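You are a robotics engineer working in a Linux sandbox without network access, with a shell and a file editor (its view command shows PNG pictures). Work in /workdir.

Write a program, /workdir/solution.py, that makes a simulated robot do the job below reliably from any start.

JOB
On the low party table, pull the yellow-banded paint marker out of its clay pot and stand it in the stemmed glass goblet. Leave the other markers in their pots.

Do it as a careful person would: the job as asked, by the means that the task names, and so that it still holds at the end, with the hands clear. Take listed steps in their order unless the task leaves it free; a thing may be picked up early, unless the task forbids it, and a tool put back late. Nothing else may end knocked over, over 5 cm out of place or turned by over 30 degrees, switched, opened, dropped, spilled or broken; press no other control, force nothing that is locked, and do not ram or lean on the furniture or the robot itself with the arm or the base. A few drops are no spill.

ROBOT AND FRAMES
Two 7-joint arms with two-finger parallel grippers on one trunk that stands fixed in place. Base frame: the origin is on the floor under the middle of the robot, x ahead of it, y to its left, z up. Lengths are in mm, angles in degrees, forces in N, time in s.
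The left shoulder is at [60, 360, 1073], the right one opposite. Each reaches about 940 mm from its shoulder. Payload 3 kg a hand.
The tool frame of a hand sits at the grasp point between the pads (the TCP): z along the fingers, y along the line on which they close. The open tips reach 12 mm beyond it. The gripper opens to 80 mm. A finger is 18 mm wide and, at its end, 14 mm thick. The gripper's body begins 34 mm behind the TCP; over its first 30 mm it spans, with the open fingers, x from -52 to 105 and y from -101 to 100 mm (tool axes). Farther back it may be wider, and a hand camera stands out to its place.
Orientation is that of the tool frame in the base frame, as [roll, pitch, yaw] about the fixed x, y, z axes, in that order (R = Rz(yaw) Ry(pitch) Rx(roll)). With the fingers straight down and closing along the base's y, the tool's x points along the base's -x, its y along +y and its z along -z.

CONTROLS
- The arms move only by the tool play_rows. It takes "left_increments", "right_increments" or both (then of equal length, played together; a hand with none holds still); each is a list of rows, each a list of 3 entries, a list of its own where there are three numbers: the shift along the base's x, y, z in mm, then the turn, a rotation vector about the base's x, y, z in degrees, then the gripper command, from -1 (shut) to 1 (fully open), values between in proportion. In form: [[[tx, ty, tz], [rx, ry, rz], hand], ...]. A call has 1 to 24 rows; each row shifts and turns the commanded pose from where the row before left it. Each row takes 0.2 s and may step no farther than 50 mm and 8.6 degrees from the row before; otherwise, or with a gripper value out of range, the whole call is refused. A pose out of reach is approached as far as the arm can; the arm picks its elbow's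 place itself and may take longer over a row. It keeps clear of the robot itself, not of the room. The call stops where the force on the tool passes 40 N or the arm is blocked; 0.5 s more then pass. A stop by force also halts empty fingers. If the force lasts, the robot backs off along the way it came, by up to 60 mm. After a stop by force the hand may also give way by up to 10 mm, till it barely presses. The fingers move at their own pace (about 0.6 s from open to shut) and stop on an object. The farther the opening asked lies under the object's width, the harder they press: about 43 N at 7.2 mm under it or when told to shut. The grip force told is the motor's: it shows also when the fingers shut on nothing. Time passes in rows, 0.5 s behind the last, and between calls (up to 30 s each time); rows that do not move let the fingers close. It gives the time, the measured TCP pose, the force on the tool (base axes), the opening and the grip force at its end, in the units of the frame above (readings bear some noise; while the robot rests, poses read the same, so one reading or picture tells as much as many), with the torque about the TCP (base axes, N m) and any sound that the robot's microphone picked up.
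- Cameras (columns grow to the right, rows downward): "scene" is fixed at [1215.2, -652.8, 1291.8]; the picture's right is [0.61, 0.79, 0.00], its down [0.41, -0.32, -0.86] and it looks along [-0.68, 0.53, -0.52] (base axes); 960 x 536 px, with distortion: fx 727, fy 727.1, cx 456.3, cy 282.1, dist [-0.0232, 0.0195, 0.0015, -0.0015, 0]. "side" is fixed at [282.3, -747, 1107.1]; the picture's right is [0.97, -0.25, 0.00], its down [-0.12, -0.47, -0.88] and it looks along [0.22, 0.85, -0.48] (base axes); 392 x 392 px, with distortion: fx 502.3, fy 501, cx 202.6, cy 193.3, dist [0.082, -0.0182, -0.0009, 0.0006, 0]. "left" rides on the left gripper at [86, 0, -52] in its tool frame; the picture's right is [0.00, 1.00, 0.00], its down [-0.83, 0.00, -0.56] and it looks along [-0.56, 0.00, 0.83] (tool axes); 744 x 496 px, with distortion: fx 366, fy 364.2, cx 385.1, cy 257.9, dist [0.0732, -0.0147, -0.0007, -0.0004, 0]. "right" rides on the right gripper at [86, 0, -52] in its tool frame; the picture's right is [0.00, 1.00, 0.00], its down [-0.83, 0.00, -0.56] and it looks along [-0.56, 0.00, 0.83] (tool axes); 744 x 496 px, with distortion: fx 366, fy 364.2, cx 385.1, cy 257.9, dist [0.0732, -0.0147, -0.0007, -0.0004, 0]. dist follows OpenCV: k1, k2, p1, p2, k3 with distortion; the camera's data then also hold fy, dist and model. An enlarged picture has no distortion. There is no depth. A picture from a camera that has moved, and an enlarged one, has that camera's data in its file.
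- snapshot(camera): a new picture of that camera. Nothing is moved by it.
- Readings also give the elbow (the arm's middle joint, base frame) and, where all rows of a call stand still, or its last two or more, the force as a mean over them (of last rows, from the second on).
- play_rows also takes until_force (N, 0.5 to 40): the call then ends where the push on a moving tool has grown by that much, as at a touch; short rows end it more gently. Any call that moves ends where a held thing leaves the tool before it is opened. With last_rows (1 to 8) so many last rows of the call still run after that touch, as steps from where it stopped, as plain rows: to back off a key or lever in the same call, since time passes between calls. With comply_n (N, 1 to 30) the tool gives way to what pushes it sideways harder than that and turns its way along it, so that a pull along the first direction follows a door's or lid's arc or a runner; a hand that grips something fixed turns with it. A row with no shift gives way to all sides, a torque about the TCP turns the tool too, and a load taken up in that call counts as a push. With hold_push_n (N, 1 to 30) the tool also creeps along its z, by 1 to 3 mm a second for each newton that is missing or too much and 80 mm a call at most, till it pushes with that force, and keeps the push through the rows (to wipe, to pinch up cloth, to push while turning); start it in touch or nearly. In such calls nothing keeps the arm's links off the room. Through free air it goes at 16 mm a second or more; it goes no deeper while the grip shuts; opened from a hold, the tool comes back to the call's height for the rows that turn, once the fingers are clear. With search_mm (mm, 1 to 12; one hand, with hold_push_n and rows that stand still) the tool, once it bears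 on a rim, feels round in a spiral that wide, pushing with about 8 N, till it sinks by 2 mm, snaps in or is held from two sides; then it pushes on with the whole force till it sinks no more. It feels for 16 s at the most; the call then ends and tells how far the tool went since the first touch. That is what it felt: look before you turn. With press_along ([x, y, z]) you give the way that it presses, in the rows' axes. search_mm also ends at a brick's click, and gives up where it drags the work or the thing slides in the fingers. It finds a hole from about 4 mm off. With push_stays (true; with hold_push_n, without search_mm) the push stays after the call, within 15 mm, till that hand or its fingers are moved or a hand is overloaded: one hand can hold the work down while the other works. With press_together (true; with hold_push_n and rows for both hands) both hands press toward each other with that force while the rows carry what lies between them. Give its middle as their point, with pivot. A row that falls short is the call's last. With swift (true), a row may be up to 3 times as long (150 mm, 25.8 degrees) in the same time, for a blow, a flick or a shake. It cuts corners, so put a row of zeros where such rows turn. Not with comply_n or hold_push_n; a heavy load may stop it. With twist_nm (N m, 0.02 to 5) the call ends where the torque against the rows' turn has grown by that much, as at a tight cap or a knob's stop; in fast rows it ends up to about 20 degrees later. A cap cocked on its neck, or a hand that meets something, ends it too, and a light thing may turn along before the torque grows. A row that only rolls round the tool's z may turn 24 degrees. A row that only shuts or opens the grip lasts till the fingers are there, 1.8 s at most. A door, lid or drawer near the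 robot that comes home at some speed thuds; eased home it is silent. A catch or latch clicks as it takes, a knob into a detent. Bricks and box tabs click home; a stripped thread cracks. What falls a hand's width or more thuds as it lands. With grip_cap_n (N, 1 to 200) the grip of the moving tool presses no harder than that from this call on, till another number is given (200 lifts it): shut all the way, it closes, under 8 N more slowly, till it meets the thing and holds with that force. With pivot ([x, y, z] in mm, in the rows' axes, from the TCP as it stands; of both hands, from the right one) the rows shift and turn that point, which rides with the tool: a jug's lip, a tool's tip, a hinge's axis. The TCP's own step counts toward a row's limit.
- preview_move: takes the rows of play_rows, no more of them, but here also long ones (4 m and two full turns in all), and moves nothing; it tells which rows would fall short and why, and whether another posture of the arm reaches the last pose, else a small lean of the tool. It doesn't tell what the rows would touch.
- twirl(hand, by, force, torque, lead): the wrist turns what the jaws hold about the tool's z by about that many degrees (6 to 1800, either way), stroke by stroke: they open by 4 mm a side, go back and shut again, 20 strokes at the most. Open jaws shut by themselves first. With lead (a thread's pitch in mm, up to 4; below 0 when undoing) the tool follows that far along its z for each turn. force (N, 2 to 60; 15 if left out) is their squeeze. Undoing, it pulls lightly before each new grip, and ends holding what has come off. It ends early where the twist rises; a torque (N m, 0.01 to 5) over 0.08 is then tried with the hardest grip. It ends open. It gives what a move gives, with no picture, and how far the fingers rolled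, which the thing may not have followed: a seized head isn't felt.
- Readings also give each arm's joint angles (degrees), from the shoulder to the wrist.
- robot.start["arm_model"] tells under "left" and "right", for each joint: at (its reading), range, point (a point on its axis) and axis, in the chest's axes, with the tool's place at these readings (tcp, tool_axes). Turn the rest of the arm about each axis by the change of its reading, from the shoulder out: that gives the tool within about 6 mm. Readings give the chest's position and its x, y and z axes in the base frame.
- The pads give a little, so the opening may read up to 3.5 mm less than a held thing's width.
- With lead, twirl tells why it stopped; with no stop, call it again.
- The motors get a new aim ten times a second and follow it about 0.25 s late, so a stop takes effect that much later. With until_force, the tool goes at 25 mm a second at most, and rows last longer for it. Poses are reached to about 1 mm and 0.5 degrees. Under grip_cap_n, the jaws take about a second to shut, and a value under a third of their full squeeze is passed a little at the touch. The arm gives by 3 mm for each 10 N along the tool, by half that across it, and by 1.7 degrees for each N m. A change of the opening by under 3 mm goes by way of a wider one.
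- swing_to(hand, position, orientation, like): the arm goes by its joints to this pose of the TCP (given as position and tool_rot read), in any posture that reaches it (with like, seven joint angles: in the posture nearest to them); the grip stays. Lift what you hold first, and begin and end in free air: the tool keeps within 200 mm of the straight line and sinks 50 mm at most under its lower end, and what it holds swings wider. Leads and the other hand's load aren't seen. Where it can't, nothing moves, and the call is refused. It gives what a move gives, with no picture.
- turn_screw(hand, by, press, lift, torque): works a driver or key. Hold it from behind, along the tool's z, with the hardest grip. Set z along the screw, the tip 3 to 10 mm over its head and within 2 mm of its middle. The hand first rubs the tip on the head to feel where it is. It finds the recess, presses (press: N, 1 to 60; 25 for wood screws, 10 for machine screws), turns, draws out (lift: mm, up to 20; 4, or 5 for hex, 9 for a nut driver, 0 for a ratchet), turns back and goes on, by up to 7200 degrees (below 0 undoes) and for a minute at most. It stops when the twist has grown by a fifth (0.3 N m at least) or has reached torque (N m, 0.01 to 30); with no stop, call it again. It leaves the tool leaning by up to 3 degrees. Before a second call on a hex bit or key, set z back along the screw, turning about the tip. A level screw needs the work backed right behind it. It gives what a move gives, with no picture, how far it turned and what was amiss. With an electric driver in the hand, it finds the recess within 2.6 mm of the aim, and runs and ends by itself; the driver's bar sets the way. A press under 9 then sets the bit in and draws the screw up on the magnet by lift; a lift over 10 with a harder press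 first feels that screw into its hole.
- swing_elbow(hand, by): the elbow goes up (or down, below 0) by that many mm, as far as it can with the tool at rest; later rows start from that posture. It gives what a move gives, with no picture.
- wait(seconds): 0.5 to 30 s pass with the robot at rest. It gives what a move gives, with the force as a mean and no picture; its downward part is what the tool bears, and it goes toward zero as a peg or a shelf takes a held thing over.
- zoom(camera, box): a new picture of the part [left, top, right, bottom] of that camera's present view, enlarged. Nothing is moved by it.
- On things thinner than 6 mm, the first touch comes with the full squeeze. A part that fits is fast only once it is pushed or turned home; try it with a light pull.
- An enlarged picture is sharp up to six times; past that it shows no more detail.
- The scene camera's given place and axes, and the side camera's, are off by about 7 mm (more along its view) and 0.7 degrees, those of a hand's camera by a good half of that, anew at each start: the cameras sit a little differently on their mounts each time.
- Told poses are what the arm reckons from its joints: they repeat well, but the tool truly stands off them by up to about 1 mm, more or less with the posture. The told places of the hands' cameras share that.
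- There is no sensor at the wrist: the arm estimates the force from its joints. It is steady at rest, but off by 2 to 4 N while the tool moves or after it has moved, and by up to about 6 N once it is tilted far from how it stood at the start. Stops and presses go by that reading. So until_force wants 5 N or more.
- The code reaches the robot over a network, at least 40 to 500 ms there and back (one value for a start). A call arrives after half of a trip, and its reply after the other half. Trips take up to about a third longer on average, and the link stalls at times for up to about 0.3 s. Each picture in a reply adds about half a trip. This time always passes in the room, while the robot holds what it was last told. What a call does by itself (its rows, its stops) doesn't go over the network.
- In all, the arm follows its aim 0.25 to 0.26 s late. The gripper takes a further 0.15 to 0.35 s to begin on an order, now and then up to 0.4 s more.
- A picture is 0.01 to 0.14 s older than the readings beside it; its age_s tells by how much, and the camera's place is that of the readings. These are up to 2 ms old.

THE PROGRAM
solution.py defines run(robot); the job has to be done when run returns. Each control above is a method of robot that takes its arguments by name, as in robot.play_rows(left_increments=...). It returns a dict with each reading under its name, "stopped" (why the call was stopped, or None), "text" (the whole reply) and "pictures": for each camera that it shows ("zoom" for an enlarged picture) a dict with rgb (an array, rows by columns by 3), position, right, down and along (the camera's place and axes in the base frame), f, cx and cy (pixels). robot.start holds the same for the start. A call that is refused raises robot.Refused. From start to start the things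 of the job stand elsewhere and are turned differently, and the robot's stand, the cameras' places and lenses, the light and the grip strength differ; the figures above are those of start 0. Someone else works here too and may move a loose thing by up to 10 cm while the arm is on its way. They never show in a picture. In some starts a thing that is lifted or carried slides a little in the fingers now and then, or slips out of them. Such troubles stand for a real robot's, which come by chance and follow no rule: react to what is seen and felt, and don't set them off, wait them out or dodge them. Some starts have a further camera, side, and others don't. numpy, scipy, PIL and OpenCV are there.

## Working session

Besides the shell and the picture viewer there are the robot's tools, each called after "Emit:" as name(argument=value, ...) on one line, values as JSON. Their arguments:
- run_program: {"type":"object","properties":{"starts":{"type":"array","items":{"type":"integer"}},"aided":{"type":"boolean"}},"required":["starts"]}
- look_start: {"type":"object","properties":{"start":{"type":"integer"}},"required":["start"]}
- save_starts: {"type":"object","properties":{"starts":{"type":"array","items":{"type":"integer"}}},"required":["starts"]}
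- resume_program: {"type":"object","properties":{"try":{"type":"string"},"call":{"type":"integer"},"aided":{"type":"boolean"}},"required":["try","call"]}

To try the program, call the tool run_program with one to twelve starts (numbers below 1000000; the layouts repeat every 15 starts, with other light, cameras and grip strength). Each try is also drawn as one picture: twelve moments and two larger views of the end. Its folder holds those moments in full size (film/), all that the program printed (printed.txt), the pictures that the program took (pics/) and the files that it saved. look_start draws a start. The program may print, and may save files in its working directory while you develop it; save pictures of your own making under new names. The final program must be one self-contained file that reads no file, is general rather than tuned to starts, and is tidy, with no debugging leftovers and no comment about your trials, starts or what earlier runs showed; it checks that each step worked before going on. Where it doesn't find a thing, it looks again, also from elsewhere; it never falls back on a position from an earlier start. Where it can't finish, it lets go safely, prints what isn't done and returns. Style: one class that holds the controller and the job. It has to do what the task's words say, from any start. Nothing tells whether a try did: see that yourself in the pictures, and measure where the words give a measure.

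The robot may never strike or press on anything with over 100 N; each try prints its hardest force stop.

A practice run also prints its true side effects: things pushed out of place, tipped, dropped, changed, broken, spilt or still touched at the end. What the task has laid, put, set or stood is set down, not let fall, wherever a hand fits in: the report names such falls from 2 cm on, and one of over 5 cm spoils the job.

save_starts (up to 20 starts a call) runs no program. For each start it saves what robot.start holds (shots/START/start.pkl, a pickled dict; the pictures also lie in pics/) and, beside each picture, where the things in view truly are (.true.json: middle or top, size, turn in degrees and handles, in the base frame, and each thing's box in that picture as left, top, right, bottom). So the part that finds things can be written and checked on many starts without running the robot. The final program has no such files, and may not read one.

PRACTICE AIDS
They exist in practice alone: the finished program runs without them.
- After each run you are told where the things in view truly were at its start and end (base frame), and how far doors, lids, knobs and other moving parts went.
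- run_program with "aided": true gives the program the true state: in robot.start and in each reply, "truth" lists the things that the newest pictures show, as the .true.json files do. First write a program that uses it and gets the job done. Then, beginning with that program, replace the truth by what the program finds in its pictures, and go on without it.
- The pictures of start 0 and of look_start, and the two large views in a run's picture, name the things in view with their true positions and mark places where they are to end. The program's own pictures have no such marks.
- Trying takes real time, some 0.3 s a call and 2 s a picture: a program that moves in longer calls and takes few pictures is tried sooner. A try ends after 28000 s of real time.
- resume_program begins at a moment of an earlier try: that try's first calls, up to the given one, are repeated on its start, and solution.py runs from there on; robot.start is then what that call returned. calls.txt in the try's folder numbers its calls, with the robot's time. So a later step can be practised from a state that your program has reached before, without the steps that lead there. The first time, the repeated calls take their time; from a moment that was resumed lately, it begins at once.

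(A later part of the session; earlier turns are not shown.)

```bash
cd /workdir/dev; cat parts/2_see.py
```

```text
    # ---------------------------------------------------------------- pictures

    def look(self):
        """Take a picture with the working hand's camera and work out what is needed from it."""
        picture = self.robot.snapshot(camera=self.hand)["pictures"][self.hand]
        return self.develop(picture)

    def develop(self, picture):
        rgb = cv2.GaussianBlur(picture["rgb"].astype(np.float32), (0, 0), 0.7) + 4
        red, green, blue = cv2.split(rgb)
        yellow = (np.clip(((np.minimum(red, green) - blue) / (red + 10) - 0.25) / 0.35, 0, 1)
                  * np.clip((green / red - 0.62) / 0.1, 0, 1) * np.clip((1.08 - green / red) / 0.08, 0, 1))
        told = np.array([picture["right"], picture["down"], picture["along"]], float)
        view = SimpleNamespace(
            focal=np.array([picture["f"], picture.get("fy", picture["f"])]),
            centre=np.array([picture["cx"], picture["cy"]]),
            dist=np.array(picture.get("dist", np.zeros(5)), float),
            tcp=self.position(), tool=Rotation.from_matrix(told.T @ self.CAMERA_AXES),
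            colour=np.log(rgb), blue=np.log(blue), yellow=yellow)
        if self.hand not in self.mount:
            self.mount[self.hand] = self.calibrate(view)
        shift, roll = self.mount[self.hand][:3], self.mount[self.hand][3]
        view.origin = view.tcp + view.tool.apply(self.CAMERA_PLACE + shift @ self.CAMERA_AXES)
        view.axes = Rotation.from_euler("z", roll, degrees=True).as_matrix() @ told
        for side in (1, -1):
            for box in self.FINGER_BOXES:
                corners = (self.box_points(box, 100) + [0, self.gap() / 2, 0]) * [1, side, 1]
                outline = cv2.convexHull(self.project(view, view.tcp + view.tool.apply(corners)))
                cv2.fillConvexPoly(view.colour, outline.astype(np.int32), [np.nan] * 3)
        view.red = np.ascontiguousarray(view.colour[..., 0])
        return view

    def calibrate(self, view):
        """Find how the camera sits on its mount (shift, roll) from the edges of the black pads."""
        along, ones = np.linspace(-7, 7, 9), np.ones(9)
        edges = np.r_[np.c_[8.5 * ones, 9 * ones, 3.5 + along], np.c_[along, 8 * ones, -5.2 * ones]]

        def contrast(mounts, reach):
            sides = []
            for offset in (reach, -reach):
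                points = edges + [0, self.gap() / 2 + offset, 0]
                points = (np.r_[points, points * [1, -1, 1]] - self.CAMERA_PLACE) @ self.CAMERA_AXES.T
                x, y, z = np.moveaxis(points - mounts[:, None, :3], -1, 0)
                roll = np.radians(mounts[:, 3:])
                local = np.stack([x - roll * y, y + roll * x, z], axis=-1)
                sides.append(self.read(view.blue, self.pixels(view, local)))
            return np.nan_to_num(np.tanh(sides[0] - sides[1])).mean(axis=1)

        grid = np.mgrid[-10:11, -10:11, -16:17, 0:1].reshape(4, -1).T.astype(float)
        mount = grid[np.argmax(contrast(grid, 1.2))]
        mount, _ = self.climb(lambda mounts: contrast(mounts, 0.8), mount, [1, 1, 1, 0.4])
        mount, fit = self.climb(lambda mounts: contrast(mounts, 0.3), mount, [0.5, 0.5, 0.5, 0.3])
        return mount if fit > 0.25 else np.zeros(4)

    @staticmethod
    def pixels(view, local):
        """Pixels of points given in the camera's own axes."""
        depth = np.maximum(local[..., 2], 1.0)
        x, y = local[..., 0] / depth, local[..., 1] / depth
        k1, k2, p1, p2, k3 = view.dist
        r2 = np.minimum(x * x + y * y, 3.0)
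        gain = 1 + r2 * (k1 + r2 * (k2 + r2 * k3))
        u = x * gain + 2 * p1 * x * y + p2 * (r2 + 2 * x * x)
        v = y * gain + p1 * (r2 + 2 * y * y) + 2 * p2 * x * y
        return (np.stack([u, v], axis=-1) * view.focal + view.centre).astype(np.float32)

    def project(self, view, points):
        return self.pixels(view, (points - view.origin) @ view.axes.T)

    @staticmethod
    def read(layer, pixels):
        """Values of a picture layer at a 2-D array of pixels; NaN where nothing is seen."""
        return cv2.remap(layer, pixels, None, cv2.INTER_LINEAR, borderValue=[np.nan] * 4)

    def step_across(self, view, layer, points, outward, reach):
        """How much a layer drops across the given edge points, from inside to outside."""
        distance = np.linalg.norm(points[:, :1] - view.origin, axis=-1, keepdims=True)
        offset = outward * np.maximum(reach, 1.3 * distance / view.focal[0])
        inside = self.read(layer, self.project(view, points - offset))
        return inside - self.read(layer, self.project(view, points + offset))

    # ---------------------------------------------------------------- the marker

    def marker_match(self, view, poses, reach):
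        """How well a picture shows the marker's outline, and its yellow, at each pose (dot, point on the axis)."""
        top = poses[:, None, :3]
        axis = self.unit(poses[:, None, 3:] - top)
        sight = self.unit(view.origin - top - self.BAND[0] * axis)
        across = self.unit(np.cross(axis, sight))
        front = np.cross(across, axis)

        def radial(angles):
            angles = np.radians(angles)[:, None]
            return np.cos(angles) * front + np.sin(angles) * across

        def flanks(layer, first, last, radius):
            outward = radial(np.repeat([90, -90], 6))
            points = top + np.tile(np.linspace(first, last, 6), 2)[:, None] * axis + radius * outward
            return self.step_across(view, layer, points, outward, reach)

        def end(layer, at, way, arc):
            return self.step_across(view, layer, top + at * axis + self.BODY_RADIUS * arc, way * axis, 1.5 * reach)

        ring, arc = radial(np.arange(0, 360, 45)), radial(np.linspace(-45, 45, 5))
        facing = np.sum(self.unit(top - view.origin) * axis, axis=-1, keepdims=True)
        dot = self.step_across(view, view.yellow, top + self.DOT_RADIUS * ring, ring, reach)
        outline = ((0.20, np.tanh(2.5 * flanks(view.blue, 5, self.BAND[0] - 3, self.CAP_RADIUS))),
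                   (0.20, np.tanh(2.5 * flanks(view.blue, self.BAND[1] + 4, self.LENGTH - 5, self.BODY_RADIUS))),
                   (0.06, np.tanh(2.5 * end(view.blue, self.LENGTH, 1, arc * np.sign(facing)))))
        colour = ((0.17, flanks(view.yellow, self.BAND[0] + 3, self.BAND[1] - 3, self.BODY_RADIUS)),
                  (0.11, end(view.yellow, self.BAND[0], -1, arc)),
                  (0.11, end(view.yellow, self.BAND[1], 1, arc)),
                  (0.15, dot * np.clip(5 * facing[..., 0], 0, 1)))
        return np.array([sum(weight * np.nan_to_num(part).mean(axis=1) for weight, part in parts)
                         for parts in (outline, colour)])

    def fit_marker(self, views, top, axis, spread):
        """Refine a marker pose; the nearer pictures count for more."""
        weights = np.array([np.linalg.norm(view.origin - top) ** -2 for view in views])

        def match(poses, reach):
            return weights @ [self.marker_match(view, poses, reach).sum(axis=0) for view in views]

        pose = np.r_[top, top + 60 * axis]
        pose, _ = self.climb(lambda poses: match(poses, 2.5), pose, [spread] * 6, rounds=10)
        pose, _ = self.climb(lambda poses: match(poses, 0.6), pose, [1.2] * 6)
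        return self.marker_at(pose, views)

    def marker_at(self, pose, views):
        """The marker at a pose. Its fit to a picture is high only if outline and colour both match."""
        fits = [2 * np.sqrt(self.marker_match(view, pose[None], 2.0).clip(0).prod()) for view in views]
        return SimpleNamespace(top=pose[:3], axis=self.unit(pose[3:] - pose[:3]), fits=fits)

    def fit_held(self, view):
        """Find the marker in the fingers, where it may have swivelled and slid since it was gripped."""
        def poses(changes):
            turn, slide, aside = changes.T
            turns = view.tool * Rotation.from_euler("y", turn[:, None], degrees=True)
            tops = view.tcp + turns.apply(self.gripped.top + np.outer(slide, self.gripped.axis) + np.outer(aside, [0, 1, 0]))
            return np.c_[tops, tops + turns.apply(self.gripped.axis)]

        def match(changes, reach):
            return self.marker_match(view, poses(changes), reach).sum(axis=0) - 0.002 * np.abs(changes[:, 0])

        grid = np.mgrid[-60:61:2, -24:25:2, 0:1].reshape(3, -1).T
        change = grid[np.argmax(match(grid, 1.5))]
        change, _ = self.climb(lambda changes: match(changes, 0.6), change, [1.5, 1.5, 0.5])
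        return self.marker_at(poses(change[None])[0], [view])

    def yellow_rays(self, view):
        """Directions in which the camera sees yellow spots."""
        _, _, stats, centres = cv2.connectedComponentsWithStats((view.yellow > 0.55).astype(np.uint8))
        centres = centres[1:][stats[1:, cv2.CC_STAT_AREA] >= 5]
        if not len(centres):
            return np.zeros((0, 3))
        lens = np.c_[np.r_[np.diag(view.focal), [[0, 0]]], np.r_[view.centre, 1]]
        flat = cv2.undistortPoints(centres[:, None], lens, view.dist)[:, 0]
        return self.unit(np.c_[flat, np.ones(len(flat))] @ view.axes)

    def yellow_spots(self, views):
        """Places at which yellow spots of two pictures meet, the yellowest first."""
        spots = []
        for (one, rays), (other, other_rays) in combinations([(v, self.yellow_rays(v)) for v in views], 2):
            base = other.origin - one.origin
            normal = np.cross(rays[:, None], other_rays[None])
            sine = np.linalg.norm(normal, axis=-1) + 1e-9
            distance = np.sum(np.cross(base, other_rays)[None] * normal, axis=-1) / sine ** 2
            meet = (np.abs(normal @ base) / sine < 4) & (sine > 0.1) & (distance > 60)
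            spots.extend((one.origin + distance[..., None] * rays[:, None])[meet])
        spots = np.array([spot for spot in spots if spot[2] > self.table() - 15])
        if not len(spots):
            return []
        votes = sum(np.nan_to_num(self.read(view.yellow, self.project(view, spots[None]))[0]) for view in views)
        kept = []
        for spot in spots[np.argsort(-votes)]:
            if all(np.linalg.norm(spot - other) > 10 for other in kept):
                kept.append(spot)
        return kept[:14]

    def find_marker(self, views):
        """Search for the marker in any attitude, taking each yellow spot as its band or its dot."""
        index = np.arange(1200)
        height = 1 - (2 * index + 1) / len(index)
        axes = np.c_[np.sqrt(1 - height ** 2)[:, None] * np.c_[np.cos(2.4 * index), np.sin(2.4 * index)], height]
        guesses = []
        for spot in self.yellow_spots(views):
            tops = np.r_[spot - np.mean(self.BAND) * axes, spot + 0 * axes]
            poses = np.c_[tops, tops + np.r_[axes, axes]]
            match = sum(self.marker_match(view, poses, 4.0).sum(axis=0) for view in views)
            guesses.append((match.max(), poses[np.argmax(match)]))
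        guesses.sort(key=lambda guess: -guess[0])
        found = [self.fit_marker(views, pose[:3], pose[3:] - pose[:3], 4) for _, pose in guesses[:3]]
        found = [marker for marker in found if np.sort(marker.fits)[-2] > 0.36]
        return max(found, key=lambda marker: sum(marker.fits), default=None)

    # ---------------------------------------------------------------- the goblet

    def rim_match(self, view, centres, reach):
        """How well a picture shows the goblet's rim round each centre, and how much is in view.

        The glass looks dark just under the rim: inside the ring on the far side, outside it
        on the near side.
        """
        angles = np.linspace(0, 2 * np.pi, 60, endpoint=False)
        radial = np.c_[np.cos(angles), np.sin(angles), 0 * angles]
        sight = centres[:, None] + self.RIM_RADIUS * radial - view.origin
        far = np.where(np.sum(sight * radial, axis=-1, keepdims=True) > 0, 1, -1)
        points = centres[:, None] + (self.RIM_RADIUS + 0.8 * far) * radial
        step = self.step_across(view, view.red, points, far * radial, reach)
        return np.nan_to_num(np.tanh(-3 * step)).mean(axis=1), np.isfinite(step).mean(axis=1)

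    def fit_rim(self, views, centre, spread):
        def match(centres, reach):
            return sum(self.rim_match(view, centres, reach)[0] for view in views)

        centre, _ = self.climb(lambda centres: match(centres, 2.5), centre, spread, rounds=8)
        centre, _ = self.climb(lambda centres: match(centres, 0.8), centre, np.minimum(spread, 1.5), rounds=10)
        shown, in_view = np.sum([self.rim_match(view, centre[None], 2.0) for view in views], axis=0)[:, 0]
        return centre, shown / max(in_view, 0.4 * len(views))

    def find_rim(self, views):
        """Sweep level planes for a ring of edges as wide as the goblet's rim."""
        cell = 2.5
        x, y = np.mgrid[-19:20, -19:20] * cell
        ring = np.exp(-0.5 * ((np.hypot(x, y) - self.RIM_RADIUS) / 2) ** 2 - 2j * np.arctan2(y, x))
        guesses = []
        for height in np.arange(470, 720, 7.0):
            plane = self.level_plane(height, cell)
            votes = 0
            for view in views:
                dx, dy = np.nan_to_num(np.gradient(self.read(view.red, self.project(view, plane))))
                away = plane - view.origin
                size = np.hypot(dx, dy) + 1e-6
                votes = votes + (dx + 1j * dy) ** 2 / (size * (size + 0.08)) * (dx * away[..., 0] + dy * away[..., 1] > 0)
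            match = cv2.filter2D(votes.real, -1, ring.real) - cv2.filter2D(votes.imag, -1, ring.imag)
            guesses.append((match.max(), plane.reshape(-1, 3)[np.argmax(match)]))
        guesses.sort(key=lambda guess: -guess[0])
        fits = [self.fit_rim(views, centre, [3, 3, 5]) for _, centre in guesses[:6]]
        centre, fit = max(fits, key=lambda pair: pair[1])
        return centre if fit > 0.5 else None

    def level_plane(self, height, cell):
        """A grid of points at one height, round the place that is being surveyed."""
        x, y = np.mgrid[-300:300:cell, -360:360:cell]
        return np.stack([x + self.focus[0], y + self.focus[1], height + 0 * x], axis=-1).astype(np.float32)

    def table(self):
        return self.rim[2] - self.GOBLET_HEIGHT

    @staticmethod
    def box_points(box, spacing):
        """Points on the faces of a box."""
        ticks = [np.linspace(low, high, int((high - low) / spacing) + 2) for low, high in box]
        points = np.stack(np.meshgrid(*ticks), axis=-1).reshape(-1, 3)
        return points[np.any((points == np.array(box)[:, 0]) | (points == np.array(box)[:, 1]), axis=1)]
```

```bash
cd /workdir/dev; cat parts/3_plan.py
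```

```text
    # ---------------------------------------------------------------- room for the hand

    def agreement(self, views, plane):
        """How well the pictures agree on the edges in a plane; they do where a surface lies in it."""
        total = energy = count = 0
        for view in views:
            colour = self.read(view.colour, self.project(view, plane))
            edges = np.dstack([cv2.Sobel(colour, -1, 1, 0), cv2.Sobel(colour, -1, 0, 1)])
            size = np.sqrt(np.einsum("ijk,ijk->ij", edges, edges))
            edges = np.nan_to_num(edges / (size[..., None] + 0.64))
            total, energy = total + edges, energy + np.nan_to_num(size / (size + 0.64)) ** 2
            count = count + np.isfinite(size).astype(np.float32)
        shared = (np.einsum("ijk,ijk->ij", total, total) - energy) / np.maximum(count * (count - 1), 1)
        own = energy / np.maximum(count, 1)
        return cv2.GaussianBlur(shared * (count >= 4), (0, 0), 2) / (cv2.GaussianBlur(own, (0, 0), 2) + 0.05)

    def map_room(self, views):
        """Map the distance to what stands on the table, leaving out the marker and the goblet."""
        planes = [self.level_plane(self.table() + height, self.CELL / 2) for height in np.arange(1, 70) * self.LAYER]
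        agreement = np.stack([self.agreement(views, plane)[::2, ::2] for plane in planes], axis=-1)
        points = np.stack([plane[::2, ::2] for plane in planes], axis=2)
        surface = (agreement > 0.45) & (agreement == ndimage.maximum_filter1d(agreement, 15))
        surface &= np.linalg.norm(points[..., :2] - self.rim[:2], axis=-1) > self.RIM_RADIUS + 12
        if self.held is None:
            along = np.clip((points - self.marker.top) @ self.marker.axis, -5, self.LENGTH + 5)
            surface &= np.linalg.norm(points - self.marker.top - along[..., None] * self.marker.axis, axis=-1) > 16
        solid = np.logical_or.accumulate(surface[..., ::-1], axis=-1)[..., ::-1]
        solid = ndimage.binary_opening(solid, np.ones((2, 2, 1)))
        spacing = np.array([self.CELL, self.CELL, self.LAYER])
        self.room = SimpleNamespace(corner=points[0, 0, 0], spacing=spacing,
                                    distance=ndimage.distance_transform_edt(~solid, spacing))

    def clearance(self, points):
        """Distances from points to the mapped things and to the goblet's wall."""
        cells = np.moveaxis((points - self.room.corner) / self.room.spacing, -1, 0)
        mapped = ndimage.map_coordinates(self.room.distance, cells, order=1, cval=10 * self.AMPLE)
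        off_wall = np.linalg.norm(points[..., :2] - self.rim[:2], axis=-1) - self.RIM_RADIUS
        return np.minimum(mapped, np.hypot(off_wall, np.maximum(points[..., 2] - self.rim[2], 0)) - 2)

    @staticmethod
    def placed(points, positions, attitudes):
        """Tool points in the base frame, for each of a series of poses."""
        return points @ attitudes.as_matrix().transpose(0, 2, 1) + positions[:, None]

    def finger_points(self, gap):
        points = np.concatenate([self.box_points(box, 6) for box in self.FINGER_BOXES]) + [0, gap / 2, 0]
        return np.r_[points, points * [1, -1, 1]]

    def hand_room(self, positions, attitudes):
        """The least room round the gripper's body and its camera, for each pose."""
        camera = self.CAMERA_PLACE + self.box_points(self.CAMERA_BOX, 10) @ self.CAMERA_AXES
        body = np.concatenate([camera] + [self.box_points(box, 14) for box in self.HAND_BOXES])
        body = self.placed(body, positions, attitudes)
        return np.minimum(self.clearance(body), body[..., 2] - self.table()).min(axis=1)

    def arm_room(self, angles):
        """The least room round the wrist and the forearm, for each row of joint angles."""
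        points, axes, (tcp, tool) = self.links(angles)
        balls = [points[5] - back * axes[4] + aside * axes[5] for back, aside in self.FOREARM_BALLS]
        return self.clearance(np.array([*balls, tcp - tool.apply([0, 0, self.WRIST_BACK])])).min(axis=0) - self.ARM_RADIUS

    def links(self, angles):
        """Points on the joints' axes, those axes and the tool's pose, for each row of joint angles."""
        arm = self.robot.start["arm_model"][self.hand]
        turn = Rotation.from_matrix([np.transpose(self.now["chest axes"])] * len(angles))
        shift, points, axes = self.now["chest position"], [], []
        for angle, point, axis in zip((angles - arm["at"]).T, arm["point"], arm["axis"]):
            points.append(shift + turn.apply(point))
            axes.append(turn.apply(axis))
            turn = turn * Rotation.from_rotvec(np.outer(angle, axis), degrees=True)
            shift = points[-1] - turn.apply(point)
        tool = shift + turn.apply(arm["tcp"]), turn * Rotation.from_matrix(np.transpose(arm["tool_axes"]))
        return np.array(points), np.array(axes), tool

    def follow(self, angles, positions, attitudes):
        """Joint angles after straight moves to these poses, and the degrees left to a joint's end.

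        Like the robot, this moves the joints as little as it can. Out of reach, none are left.
        """
        low, high = np.transpose(self.robot.start["arm_model"][self.hand]["range"])
        for steps_left in (*range(10, 0, -1), 1, 1, 1):
            points, axes, (tcp, tool) = self.links(angles)
            error = np.c_[(positions - tcp) / 300, (attitudes * tool.inv()).as_rotvec()]
            effect = np.dstack([np.cross(axes, tcp - points) / 300, axes]).transpose(1, 2, 0)
            change = (np.linalg.pinv(effect, 0.005) @ error[..., None])[..., 0] / steps_left
            angles = np.clip(angles + np.degrees(change), low, high)
        spare = np.minimum(angles - low, high - angles).min(axis=1) + 1
        return angles, np.where(np.linalg.norm(error, axis=1) < 0.02, spare, 0)

    def rehearse(self, angles, path, gap, cost):
        """Try many ways at once, each pose of the path being a row of alternatives.

        Gives the numbers of the ways that leave room, the safest first, and their last joint angles.
        """
        angles, least = np.tile(angles, (len(cost), 1)), np.inf
        for positions, attitudes in path:
            angles, spare = self.follow(angles, positions, attitudes)
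            fingers = self.clearance(self.placed(self.finger_points(gap), positions, attitudes)).min(axis=1)
            least = np.minimum(least, [self.hand_room(positions, attitudes), self.arm_room(angles), fingers, spare])
        risk = cost + [100, 100, 30, 10] @ (1 / np.maximum(least, 0.1))
        return [number for number in np.argsort(risk) if np.all(least[:, number] > [3, 3, 1, 0])], angles

    # ---------------------------------------------------------------- planning

    def ends(self, marker):
        return np.array([marker.top, marker.top + self.LENGTH * marker.axis])

    def grasp_poses(self, marker, by_cap, closing, bend):
        """Poses that take the marker by one end, closing square to it and near the given directions.

        The marker leaves the fingers at the angle bend, toward the camera's side. The tips
        stay above whatever it lies on.
        """
        axis = np.where(by_cap[:, None], marker.axis, -marker.axis)
        side = self.unit(np.cross(closing, axis))
        attitudes = Rotation.from_matrix(np.stack([side, np.cross(axis, side), axis], axis=-1))
        attitudes = attitudes * Rotation.from_euler("y", -bend[:, None], degrees=True)
        ends = self.ends(marker)
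        positions = np.where(by_cap[:, None], *ends) + self.GRIP_DEPTH * axis
        lowest = self.placed(self.finger_points(self.GRASP_GAP), positions, attitudes)[..., 2].min(axis=1)
        raised = np.maximum(ends[:, 2].min() - self.BODY_RADIUS + 0.5 - lowest, 0)
        return positions + raised[:, None] * self.UP, attitudes, raised

    def plan_grasp(self):
        """Choose a grasp that leaves room and from which the marker can be stood in the goblet."""
        roll, bend, by_cap = np.mgrid[0:360:10, -20:81:5, 0:2].reshape(3, -1)
        level = self.unit(np.cross(self.UP, self.marker.axis))
        closing = Rotation.from_rotvec(roll[:, None] * self.marker.axis, degrees=True).apply(level)
        positions, attitudes, raised = self.grasp_poses(self.marker, by_cap > 0, closing, bend)
        upward = attitudes.inv().apply(self.UP)
        tilt = np.degrees(np.arccos(np.clip(-upward[:, 2], -1, 1)))
        cost = 0.008 * (bend - 20) ** 2 + 0.005 * tilt ** 2 + 15 * (1 - by_cap)
        fit = (tilt < 45) & (np.abs(upward[:, 1]) < 0.4) & (raised < 11) & (self.hand_room(positions, attitudes) > 3)
        if not fit.any():
            return None
        positions, attitudes, closing, bend, by_cap = (a[fit] for a in (positions, attitudes, closing, bend, by_cap))
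        way_in = [positions - attitudes.apply([0, 0, distance]) for distance in (self.FAR, 80, 40, 15, 0)]
        way_out = [positions + height * self.UP for height in (20, 50, 100, self.LIFT)]
        above = way_in[0] * [1, 1, 0] + self.HIGH * self.UP
        path = [(places, attitudes) for places in (above, *way_in, *way_out)]
        start, _ = self.follow(self.joints()[None], *self.unwound())
        numbers, angles = self.rehearse(start, path, self.GRASP_GAP, cost[fit])
        for number in numbers[:25]:
            way = [self.unwound()] + [(places[number], attitudes[number]) for places, _ in path]
            held = self.in_tool(self.marker, positions[number], attitudes[number])
            if self.reachable(way) and self.plan_standing(held, angles[number], way):
                return SimpleNamespace(approach=way[:3], by_cap=by_cap[[number]] > 0,
                                       closing=closing[[number]], bend=bend[[number]])
        return None

    @staticmethod
    def in_tool(marker, position, attitude):
        return SimpleNamespace(top=attitude.inv().apply(marker.top - position), axis=attitude.inv().apply(marker.axis))

    def free_end(self, held):
        """The end of the held marker that sticks out, and the way it points (tool frame)."""
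        near, far = sorted(self.ends(held), key=np.linalg.norm)
        return far, self.unit(far - near)

    def plan_standing(self, held, angles, way):
        """Choose the attitudes in which to look into the goblet and to stand the marker in it.

        The arm first goes the given way, which ends with the given joint angles.
        """
        tip, pointing = self.free_end(held)
        yaw, lean = np.reshape(np.meshgrid(np.arange(0, 360, 15), self.LEAN * np.array([1, -1, 2, -2])), (2, -1))
        looking = self.downward(yaw, -12)
        attitudes = self.downward(yaw, lean - np.degrees(np.arctan2(pointing[0], pointing[2])))
        at_rim = self.rim - attitudes.apply(tip)
        path = [(at_rim + self.HOVER * self.UP, looking)]
        path += [(at_rim + height * self.UP, attitudes) for height in np.linspace(self.HOVER, -self.BOWL_DEPTH, 4)]
        present = self.links(angles[None])[2][1]
        cost = 0.5 * np.abs(lean) + (attitudes * present.inv()).magnitude()
        for number in self.rehearse(angles, path, self.RELEASE_GAP, cost)[0][:6]:
            poses = [(places[number], turns[number]) for places, turns in path]
            if self.reachable(way + poses + [(poses[-1][0] - 8 * self.UP, attitudes[number])]):
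                return looking[number], attitudes[number]
        return None

    def carrying_height(self, position, attitude):
        """The lowest height at which the hand and the marker get to a pose with ample room."""
        part = np.linspace(0, 1, 25)[:, None]
        attitudes = Rotation.from_rotvec(part * (attitude * self.attitude().inv()).as_rotvec()) * self.attitude()
        positions = self.position() + part * (position - self.position())
        points = np.r_[np.linspace(*self.ends(self.held), 20), self.finger_points(self.gap())]
        for height in np.arange(position[2], self.HIGH, 10):
            positions[:, 2] = height
            room = self.clearance(self.placed(points, positions, attitudes)).min()
            if min(room, self.hand_room(positions, attitudes).min()) > self.AMPLE:
                return height
        return self.HIGH
```

```bash
cd /workdir/dev; cat parts/4_job.py parts/9_run.py; cat logwrap.py devrun.py rep.py calls.py sh2.py
```

```text
    # ---------------------------------------------------------------- the steps

    def survey(self):
        """Look at the table from a ring of places, and from other rings while something is missing."""
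        self.rise()
        if self.held is None:
            self.set_gap(self.FULL_GAP)
        middle = self.focus
        for shift in ((0, 0), (0, -170), (0, 170), (110, 0), (-110, 0)):
            self.focus = middle + shift
            views = []
            for angle in np.radians(np.arange(255, 615, 60)):
                place = np.r_[self.focus + [80 * np.cos(angle), 130 * np.sin(angle)], self.HIGH]
                self.travel(place, self.downward(180, 24 - 8 * np.cos(angle)))
                views.append(self.look())
            rim = self.find_rim(views)
            self.rim = self.rim if rim is None else rim
            if self.held is None and self.rim is not None:
                self.marker = self.find_marker(views)
            if rim is not None and (self.held is not None or self.marker is not None):
                return views
        self.focus = middle
        raise RuntimeError("the goblet was not found" if self.rim is None else "the marker or the goblet was not found")

    def aim_at_marker(self, grasp, views):
        """See that the marker is still there, and set the grasp right by the newest picture."""
        marker = self.fit_marker(views, self.marker.top, self.marker.axis, 3)
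        if marker.fits[-1] < 0.3 or np.linalg.norm(marker.top - self.marker.top) > 12:
            raise RuntimeError("the marker is not where it was seen")
        self.marker = marker
        positions, attitudes, _ = self.grasp_poses(marker, grasp.by_cap, grasp.closing, grasp.bend)
        return positions[0], attitudes[0]

    def pick(self, grasp, views):
        """Close in on the marker, looking twice more on the way; grip it and pull it straight up."""
        self.set_gap(self.GRASP_GAP)
        for pose in grasp.approach:
            self.move(*pose)
        far = self.look()
        position, attitude = self.aim_at_marker(grasp, views + [far])
        self.move(position - attitude.apply([0, 0, self.NEAR]), attitude, 25)
        position, attitude = self.source = self.aim_at_marker(grasp, [far, self.look()])
        self.head_for(position, attitude, 5, until_force=7)
        if np.linalg.norm(self.position() - position) > 5:
            raise RuntimeError("the hand met something on its way to the marker")
        self.set_gap(0)
        if not self.gripping():
            self.set_gap(self.GRASP_GAP)
            raise RuntimeError("the fingers did not shut on the marker")
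        seen = self.in_tool(self.marker, self.position(), self.attitude())
        between_pads = np.array([1, 0, 1])
        self.held = self.gripped = SimpleNamespace(top=seen.top * between_pads, axis=self.unit(seen.axis * between_pads))
        self.move(self.position() + self.LIFT * self.UP, self.attitude(), 15)

    def check_hold(self):
        """See how the marker sits in the fingers now; give the picture."""
        if not self.gripping():
            raise RuntimeError("the marker has slipped out of the fingers")
        view = self.look()
        marker = self.fit_held(view)
        if marker.fits[0] < 0.4:
            raise RuntimeError("the marker is not seen in the fingers")
        self.held = self.in_tool(marker, view.tcp, view.tool)
        return view

    def over_goblet(self, attitude, height):
        """Where the tool is when the marker's free end is at a height over the middle of the rim."""
        return self.rim + height * self.UP - attitude.apply(self.free_end(self.held)[0])

    def carry(self, looking, attitude):
        """Bring the marker over the goblet, with the camera looking into it."""
        aim = self.over_goblet(attitude, self.HOVER)
        aim[2] = self.carrying_height(aim, looking)
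        if aim[2] > self.position()[2]:
            self.move(np.r_[self.position()[:2], aim[2]], self.attitude(), 20)
        self.move(aim, looking, 25)

    def check_goblet(self, view):
        """Find the rim afresh in a picture from close by."""
        rim, fit = self.fit_rim([view], self.rim, [4, 4, 0])
        if fit < 0.45 or np.linalg.norm(rim - self.rim) > 12:
            raise RuntimeError("the goblet is not where it was seen")
        self.rim = rim

    def feel_down(self, position, attitude, step):
        """Go down gently; tell whether the marker was borne before the tool got to this pose.

        The estimate of the force drifts, so a touch well short of the pose is tried again.
        """
        for _ in range(3):
            stopped = self.head_for(position, attitude, step, until_force=5)
            if not self.gripping():
                raise RuntimeError("the marker has slipped out of the fingers")
            if stopped and "force" not in stopped:
                raise RuntimeError(f"a move was stopped ({stopped})")
            if not stopped or self.position()[2] < position[2] + 2 * self.SLACK:
                return bool(stopped)
        raise RuntimeError("the marker met something on its way down")

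    def let_go(self):
        self.set_gap(self.RELEASE_GAP)
        self.held = None
        self.move(self.position() + 60 * self.UP, self.attitude(), 12)

    def stand(self, attitude):
        """Lower the marker to the bottom of the goblet and let it go there."""
        self.check_goblet(self.check_hold())
        self.move(self.position(), attitude, 25)
        self.move(self.over_goblet(attitude, self.HOVER), attitude, 15)
        self.feel_down(self.over_goblet(attitude, 2 * self.SLACK - self.BOWL_DEPTH), attitude, 5)
        if not self.feel_down(self.over_goblet(attitude, -self.SLACK - self.BOWL_DEPTH), attitude, 2):
            raise RuntimeError("the bottom of the goblet was not felt")
        self.let_go()

    def in_goblet(self, marker):
        low, high = sorted(self.ends(marker) - self.rim, key=lambda end: end[2])
        return np.linalg.norm(low[:2]) < 0.8 * self.RIM_RADIUS and abs(low[2] + self.BOWL_DEPTH) < 20 and high[2] > 0

    def put_back(self):
        """Set the held marker down where it was taken, and let it go."""
        position, attitude = self.source
        self.rise()
        self.travel(np.r_[position[:2], self.HIGH], attitude)
        self.move(position + self.LENGTH * self.UP, attitude, 25)
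        self.feel_down(position - self.SLACK * self.UP, attitude, 4)
        self.let_go()

    # ---------------------------------------------------------------- the job

    def attempt(self):
        """Take the job from its present state to its end; tell whether it is seen to be done."""
        views = self.survey()
        if self.held is None and self.in_goblet(self.marker):
            return True
        self.map_room(views)
        if self.held is None:
            self.focus = (self.marker.top[:2] + self.rim[:2]) / 2
            grasp = self.plan_grasp()
            if grasp is None:
                self.change_hands()
                raise RuntimeError("no grasp was found that leaves room and is in reach")
            self.pick(grasp, views)
        self.check_hold()
        attitudes = self.plan_standing(self.held, self.joints(), [])
        if attitudes is None:
            self.put_back()
            self.change_hands()
            raise RuntimeError("the goblet is out of this hand's reach")
        self.carry(*attitudes)
        self.stand(attitudes[1])
        return False

    def run(self):
        self.change_hands()
        done = False
        for _ in range(self.ATTEMPTS):
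            try:
                done = self.attempt()
            except (RuntimeError, self.robot.Refused) as setback:
                print(f"Setback: {setback}.")
            if not self.gripping():
                self.held = None
            if done:
                break
        if self.held is not None:
            self.put_back()
        self.rise()
        print("The yellow-banded marker stands in the goblet." if done else
              "Not done: the yellow-banded marker was not seen to stand in the goblet.")


def run(robot):
    MarkerJob(robot).run()


class Logged:
    def __init__(self, robot):
        self.r = robot; self.start = robot.start; self.Refused = robot.Refused; self.log = []
    def __getattr__(self, name):
        def call(**kw):
            out = getattr(self.r, name)(**kw); self.log.append((name, kw, out)); return out
        return call
    def save(self):
        import pickle
        pickle.dump((self.start, self.log), open('log.pkl', 'wb'))


def run(robot):
    import traceback
    r = Logged(robot); j = MarkerJob(r); notes = []
    def wrap(name, show):
        f = getattr(j, name)
        def g(*a, **k):
            out = f(*a, **k)
            notes.append(f"{len(r.log)} t={j.now['time_s']} {name} {show(out)}")
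            return out
        setattr(j, name, g)
    rd = lambda x: None if x is None else np.round(x, 2).tolist()
    yt = lambda a: (round(np.degrees(np.arctan2(*a.apply([1, 0, 0])[1::-1])) % 360), rd(a.apply([0, 0, 1])))
    mk = lambda m: None if m is None else (rd(m.top), rd(m.axis), rd(getattr(m, 'fits', 0)))
    wrap('find_rim', rd); wrap('find_marker', mk)
    wrap('plan_grasp', lambda g: g and (g.bend, g.by_cap, yt(g.approach[-1][1])))
    wrap('plan_standing', lambda a: None if a is None else yt(a[1]))
    wrap('check_hold', lambda v: (mk(j.held), j.gap())); wrap('check_goblet', lambda v: rd(j.rim))
    wrap('carrying_height', rd); wrap('feel_down', lambda o: (o, rd(j.position())))
    wrap('aim_at_marker', lambda o: mk(j.marker))
    wrap('pick', lambda o: rd(j.source[0]))
    try:
        j.run()
    finally:
        r.save(); open('notes.txt', 'w').write('\n'.join(notes) + '\n')
from lib import *
import time,os
def klass(extra=''):
    ns={}
    exec(''.join(open(f).read() for f in sorted(glob.glob('/workdir/dev/parts/[0-8]*.py')))+extra,ns)
    return ns['MarkerJob']
class R:
    class Refused(Exception): pass
    def preview_move(s,**k): return {'text':'every row is in reach'}
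def replay(d,J=None):
    "job, list of (index, view)"
    J=J or klass()
    start,log=pickle.load(open(d+'/log.pkl','rb')); r=R(); r.start=start; j=J(r); V=[]
    for i,(name,kw,out) in enumerate(log):
        if name=='snapshot':
            if kw['camera'] not in('left','right'): continue
            j.hand=kw['camera']; v=j.develop(out['pictures'][j.hand]); v.rgb=out['pictures'][j.hand]['rgb']; v.i=i; v.now=j.now; V.append(v)
        elif 'right_position' in out: j.now=out
    return j,V
import sys,pickle,numpy as np
_,log=pickle.load(open(f'/workdir/runs/{sys.argv[1]}/log.pkl','rb'))
for i in range(int(sys.argv[2]),min(len(log),int(sys.argv[3])+1)):
    n,k,o=log[i]
    if n=='play_rows':
        h='right' if 'right_increments' in k else 'left'; r=k[h+'_increments']
        print(i,h[0],len(r),np.round(r[0][0],1),round(r[0][2],2),k.get('until_force',''),'t',o['time_s'],o[h+'_position'],'F',o[h+'_ft_force'],'gap',o[h+'_finger_gap'],o[h+'_grip_force'],o['stopped'] or '',[f'{a}:{o[a]}' for a in o if 'sound' in a or 'hear' in a] or '')
    elif n=='snapshot': print(i,'snap')
    else: print(i,n,o['text'][:130])
import sys,pickle
from sheet import sheet
# sh2.py cols width run:idx,idx ...   (idx = number of the picture)
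ims=[]
for a in sys.argv[3:]:
    d,ix=a.split(':'); _,log=pickle.load(open(f'/workdir/runs/{d}/log.pkl','rb'))
    P=[(i,list(o['pictures'].values())[0]['rgb'][:,:,::-1]) for i,(n,k,o) in enumerate(log) if n=='snapshot']
    for k in ix.split(','): ims.append((f'{d[9:]}:{k} call{P[int(k)][0]}',P[int(k)][1]))
sheet(ims,int(sys.argv[1]),int(sys.argv[2]),'/workdir/dev/a.png')
```

```bash
cd /workdir/dev; cat ../runs/009_start2011/notes.txt; cat ../runs/009_start2011/printed.txt; ls ../runs/009_start2011; python3 calls.py 009_start2011 0 80 | cut -c1-190; cat lib.py sheet.py
```

```text
23 t=23.0 find_rim [570.56, 103.48, 577.99]
23 t=23.0 find_marker ([452.63, -49.53, 537.75], [0.06, -0.23, -0.97], [0.62, 0.65, 0.54, 0.41, 0.44, 0.47])
25 t=23.0 plan_standing (315, [-0.4, 0.4, -0.83])
25 t=23.0 plan_grasp (array([30]), array([ True]), (330, [-0.4, 0.01, -0.92]))
30 t=44.4 aim_at_marker ([452.65, -48.82, 535.54], [0.08, -0.24, -0.97], [0.61, 0.6, 0.5, 0.36, 0.38, 0.45, 0.68])
32 t=47.3 aim_at_marker ([457.06, -49.87, 540.92], [0.06, -0.22, -0.97], [0.7, 0.66])
35 t=55.4 pick [457.76, -52.27, 530.21]
36 t=55.4 check_hold (([-4.9, 0.23, -9.85], [0.5, -0.0, 0.87], 0), 10.6)
37 t=55.4 plan_standing (315, [-0.39, 0.39, -0.83])
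37 t=55.4 carrying_height 732.75
40 t=60.6 check_hold (([-5.02, 0.3, -10.05], [0.5, 0.0, 0.87], 0), 10.6)
59 t=83.0 find_rim [570.39, 103.08, 578.94]
60 t=83.0 check_hold (([-4.76, 0.16, -9.9], [0.49, -0.0, 0.87], 0), 10.6)
61 t=83.0 plan_standing (135, [0.39, -0.39, -0.84])
61 t=83.0 carrying_height 763.72
63 t=96.2 check_hold (([-4.94, 0.18, -9.9], [0.5, -0.0, 0.87], 0), 10.6)
63 t=96.2 check_goblet [572.55, 105.88, 578.94]
67 t=107.2 feel_down (False, [568.0, 109.9, 613.3])
68 t=111.2 feel_down (True, [568.2, 110.4, 589.2])
90 t=136.3 find_rim [570.58, 103.38, 578.4]
90 t=136.3 find_marker ([569.94, 106.57, 596.48], [-0.02, 0.0, -1.0], [0.46, 0.47, 0.41, 0.44, 0.48, 0.5])
Setback: the goblet is not where it was seen.
The yellow-banded marker stands in the goblet.
calls.txt
film
film.png
log.pkl
notes.txt
pics
printed.txt
solution.py
0 l 1 [ 0.   0.  29.9] 1.0  t 1.0 [501.6, 248.7, 879.4] F [3.1, 0.1, 1.2] gap 79.9 0.0  
1 preview_move every row is in reach
2 l 5 [-4.3 30.3 10.1] 1.0  t 3.3 [479.6, 400.6, 930.2] F [1.9, -1.7, 1.4] gap 79.9 0.1  
3 r 2 [ 0.   0.  29.4] 1.0  t 4.6 [514.9, -221.0, 880.1] F [-2.5, 0.8, -2.1] gap 79.9 0.0  
4 r 1 [0. 0. 0.] 1.0  t 5.8 [514.7, -220.9, 879.9] F [-1.8, 0.3, -1.8] gap 79.9 0.0  
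5 preview_move every row is in reach
6 r 4 [-3.9 23.8  0. ] 1.0  t 8.6 [499.0, -126.8, 879.9] F [0.6, 1.4, -0.5] gap 79.9 0.0  
7 snap
8 preview_move every row is in reach
9 r 3 [25.9 11.6  0. ] 1.0  t 11.4 [576.8, -92.0, 880.2] F [-1.7, -0.5, -0.8] gap 79.9 0.1  
10 snap
11 preview_move every row is in reach
12 r 4 [ 5.1 31.4 -0.1] 1.0  t 14.2 [597.3, 33.9, 878.9] F [-0.1, -1.0, -0.4] gap 79.9 0.0  
13 snap
14 preview_move every row is in reach
15 r 3 [-18.9  30.6   0.4] 1.0  t 16.9 [539.8, 125.7, 880.3] F [-0.4, 0.2, -1.7] gap 79.9 0.0  
16 snap
17 preview_move every row is in reach
18 r 3 [-25.5 -11.3  -0.1] 1.0  t 20.3 [463.8, 92.7, 880.9] F [-1.8, 2.3, -0.1] gap 79.9 0.0  
19 snap
20 preview_move every row is in reach
21 r 4 [ -5.3 -31.6  -0.2] 1.0  t 23.0 [441.9, -33.5, 879.9] F [-0.7, 4.3, -2.7] gap 79.9 0.1  
22 snap
23 preview_move every row is in reach
24 preview_move every row is in reach
25 r 1 [0. 0. 0.] -0.2  t 36.4 [442.6, -33.3, 879.9] F [-1.4, 2.6, -2.6] gap 31.7 0.0  
26 r 9 [-0.1 -0.   0. ] -0.2  t 39.1 [441.9, -33.3, 880.0] F [-1.8, 0.6, -2.2] gap 31.7 0.1  
27 r 11 [ 6.1 -1.8  0. ] -0.2  t 42.3 [508.8, -53.3, 880.1] F [-2.0, 0.5, -1.5] gap 31.7 0.1  
28 r 6 [  0.    0.1 -37.4] -0.2  t 44.4 [509.5, -52.4, 655.8] F [0.6, 0.7, -1.0] gap 31.7 0.1  
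29 snap
30 r 4 [ -9.7   0.3 -22.3] -0.2  t 47.3 [470.2, -51.2, 565.9] F [-0.7, -0.7, -1.1] gap 31.7 0.0  
31 snap
32 r 8 [-1.6 -0.1 -4.5] -0.2 7 t 50.5 [457.3, -52.5, 529.8] F [-0.3, 1.2, -1.1] gap 31.7 0.0  
33 r 1 [0. 0. 0.] -1.0  t 52.1 [457.1, -52.2, 529.9] F [0.4, 1.3, -0.7] gap 10.6 28.6  
34 r 12 [ 0.   0.  14.6] -1.0  t 55.4 [457.6, -52.4, 705.2] F [-1.8, 0.2, -2.1] gap 10.6 28.8  
35 snap
36 preview_move every row is in reach
37 r 2 [ 0.   0.  13.8] -1.0  t 58.0 [457.7, -52.4, 733.0] F [-1.6, 0.1, -3.0] gap 10.6 29.3  
38 r 8 [14.8 18.8 -0. ] -1.0  t 60.6 [575.9, 97.6, 733.0] F [-2.0, -1.3, -2.0] gap 10.6 28.9  
39 snap
40 r 5 [ 0.   0.  29.4] -1.0  t 63.1 [575.2, 97.7, 879.2] F [-0.9, -0.6, 0.1] gap 10.6 28.8  
41 preview_move every row is in reach
42 r 18 [ -4.7 -10.9   0. ] -1.0  t 68.0 [491.1, -98.2, 880.1] F [2.0, 2.4, -0.9] gap 10.6 29.6  
43 snap
44 preview_move every row is in reach
45 r 3 [25.7 11.1 -0. ] -1.0  t 70.5 [568.2, -64.7, 879.3] F [-1.5, 1.6, -1.4] gap 10.6 29.3  
46 snap
47 preview_move every row is in reach
48 r 4 [ 5.2 31.3  0.2] -1.0  t 73.3 [589.0, 60.0, 880.2] F [-1.1, 0.0, -0.8] gap 10.6 29.0  
49 snap
50 preview_move every row is in reach
51 r 3 [-18.9  30.8  -0.1] -1.0  t 76.6 [532.4, 152.6, 880.6] F [-1.4, -0.8, 1.3] gap 10.6 29.3  
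52 snap
53 preview_move every row is in reach
54 r 3 [-25.8 -11.2  -0.2] -1.0  t 79.5 [455.6, 118.6, 879.4] F [0.3, 1.3, -2.1] gap 10.6 29.3  
55 snap
56 preview_move every row is in reach
57 r 4 [ -5.3 -31.3   0.2] -1.0  t 83.0 [434.1, -5.6, 880.8] F [-1.8, 0.0, -1.3] gap 10.6 29.2  
58 snap
59 snap
60 preview_move every row is in reach
61 r 10 [ 13.   11.4 -11.7] -1.0  t 96.2 [563.4, 108.2, 763.6] F [-1.7, -0.7, 0.2] gap 10.6 28.5  
62 snap
63 r 4 [0. 0. 0.] -1.0  t 98.8 [563.9, 107.9, 764.0] F [0.3, -0.5, -1.1] gap 10.6 29.1  
64 r 3 [  1.3   0.8 -10.1] -1.0  t 100.3 [567.6, 109.9, 733.4] F [-0.6, -0.5, -0.5] gap 10.6 29.3  
65 r 24 [ 0.   0.  -4.8] -1.0 5 t 106.0 [568.0, 109.7, 618.2] F [-0.7, -0.3, 2.5] gap 10.6 28.7  
66 r 1 [ 0.   0.  -4.8] -1.0 5 t 107.2 [568.0, 109.9, 613.3] F [-0.5, -1.1, 1.4] gap 10.6 29.7  
67 r 19 [-0.   0.  -1.9] -1.0 5 t 111.2 [568.2, 110.4, 589.2] F [-1.8, 0.6, -1.7] gap 10.6 29.1 stopped in row 16 (right hand): the force on the tool changed by as much as was asked; the com
68 r 1 [0. 0. 0.] -0.45  t 112.8 [568.2, 110.3, 589.2] F [-1.7, 1.2, -3.6] gap 22.4 0.1  
69 r 6 [ 0.  0. 10.] -0.45  t 114.9 [568.1, 110.1, 648.5] F [0.9, -0.9, -0.4] gap 22.4 0.0  
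70 r 8 [ 0.   0.  28.9] -0.45  t 117.5 [567.6, 109.8, 879.6] F [-0.3, -0.7, -0.1] gap 22.4 0.1  
71 r 1 [0. 0. 0.] 1.0  t 119.5 [567.8, 109.8, 879.7] F [0.0, -2.2, 0.5] gap 79.9 0.0  
72 preview_move every row is in reach
73 r 10 [ -7.7 -20.8   0. ] 1.0  t 122.9 [490.4, -97.8, 880.4] F [0.0, 1.3, -0.4] gap 79.9 0.1  
74 snap
75 preview_move every row is in reach
76 r 3 [25.9 10.9 -0.1] 1.0  t 125.6 [569.2, -65.3, 879.6] F [0.6, 0.9, -1.2] gap 79.9 0.0  
77 snap
78 preview_move every row is in reach
79 r 4 [ 4.9 31.5  0.1] 1.0  t 128.4 [588.3, 60.7, 879.9] F [-1.3, -2.0, -1.8] gap 79.9 0.0  
80 snap
import pickle,json,glob,cv2,numpy as np
def load(s): return pickle.load(open(f'/workdir/shots/{s}/start.pkl','rb'))
def Rc(p): return np.array([p['right'],p['down'],p['along']],float)
def K(p): return np.array([[p['f'],0,p['cx']],[0,p.get('fy',p['f']),p['cy']],[0,0,1.]])
def D(p): return np.array(p.get('dist',np.zeros(5)),float)
def ray(p,uv):
    n=cv2.undistortPoints(np.array(uv,float).reshape(-1,1,2),K(p),D(p)).reshape(-1,2)
    d=np.c_[n,np.ones(len(n))]@Rc(p)
    return d/np.linalg.norm(d,axis=1,keepdims=True)
def proj(p,X):
    X=(np.array(X,float).reshape(-1,3)-p['position'])@Rc(p).T
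    return cv2.projectPoints(X,np.zeros(3),np.zeros(3),K(p),D(p))[0].reshape(-1,2)
def tri(os_,ds):
    A=np.zeros((3,3));b=np.zeros(3)
    for o,d in zip(os_,ds):
        M=np.eye(3)-np.outer(d,d);A+=M;b+=M@o
    X=np.linalg.solve(A,b)
    return X,[np.linalg.norm(np.cross(X-o,d)) for o,d in zip(os_,ds)]
def truth(s):
    th={}
    for f in glob.glob(f'/workdir/shots/{s}/pics/*.true.json'):
        for t in json.load(open(f))['things']:
            if t['name']!='flip lid': th[t['name']]=t
    return th
import sys,pickle,cv2,numpy as np
def sheet(ims,cols,w,out):
    h=int(w*2/3); T=[]
    for t,im in ims:
        s=min(w/im.shape[1],h/im.shape[0]); r=cv2.resize(im,None,fx=s,fy=s,interpolation=cv2.INTER_AREA if s<1 else cv2.INTER_LINEAR)[:h,:w]
        o=np.zeros((h,w,3),np.uint8); o[:r.shape[0],:r.shape[1]]=r; cv2.putText(o,str(t),(5,18),0,.6,(0,255,0),2); T.append(o)
    while len(T)%cols: T.append(T[0]*0)
    cv2.imwrite(out,np.vstack([np.hstack(T[i:i+cols]) for i in range(0,len(T),cols)]))
if __name__=='__main__':
    L=pickle.load(open(sys.argv[1]+'/log.pkl','rb'))
    tags=sys.argv[4:]
    sheet([(t,list(r['pictures'].values())[0]['rgb'][:,:,::-1]) for t,c,l,r in L if not tags or t in tags],int(sys.argv[2]),int(sys.argv[3]),'/workdir/dev/a.png')
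```

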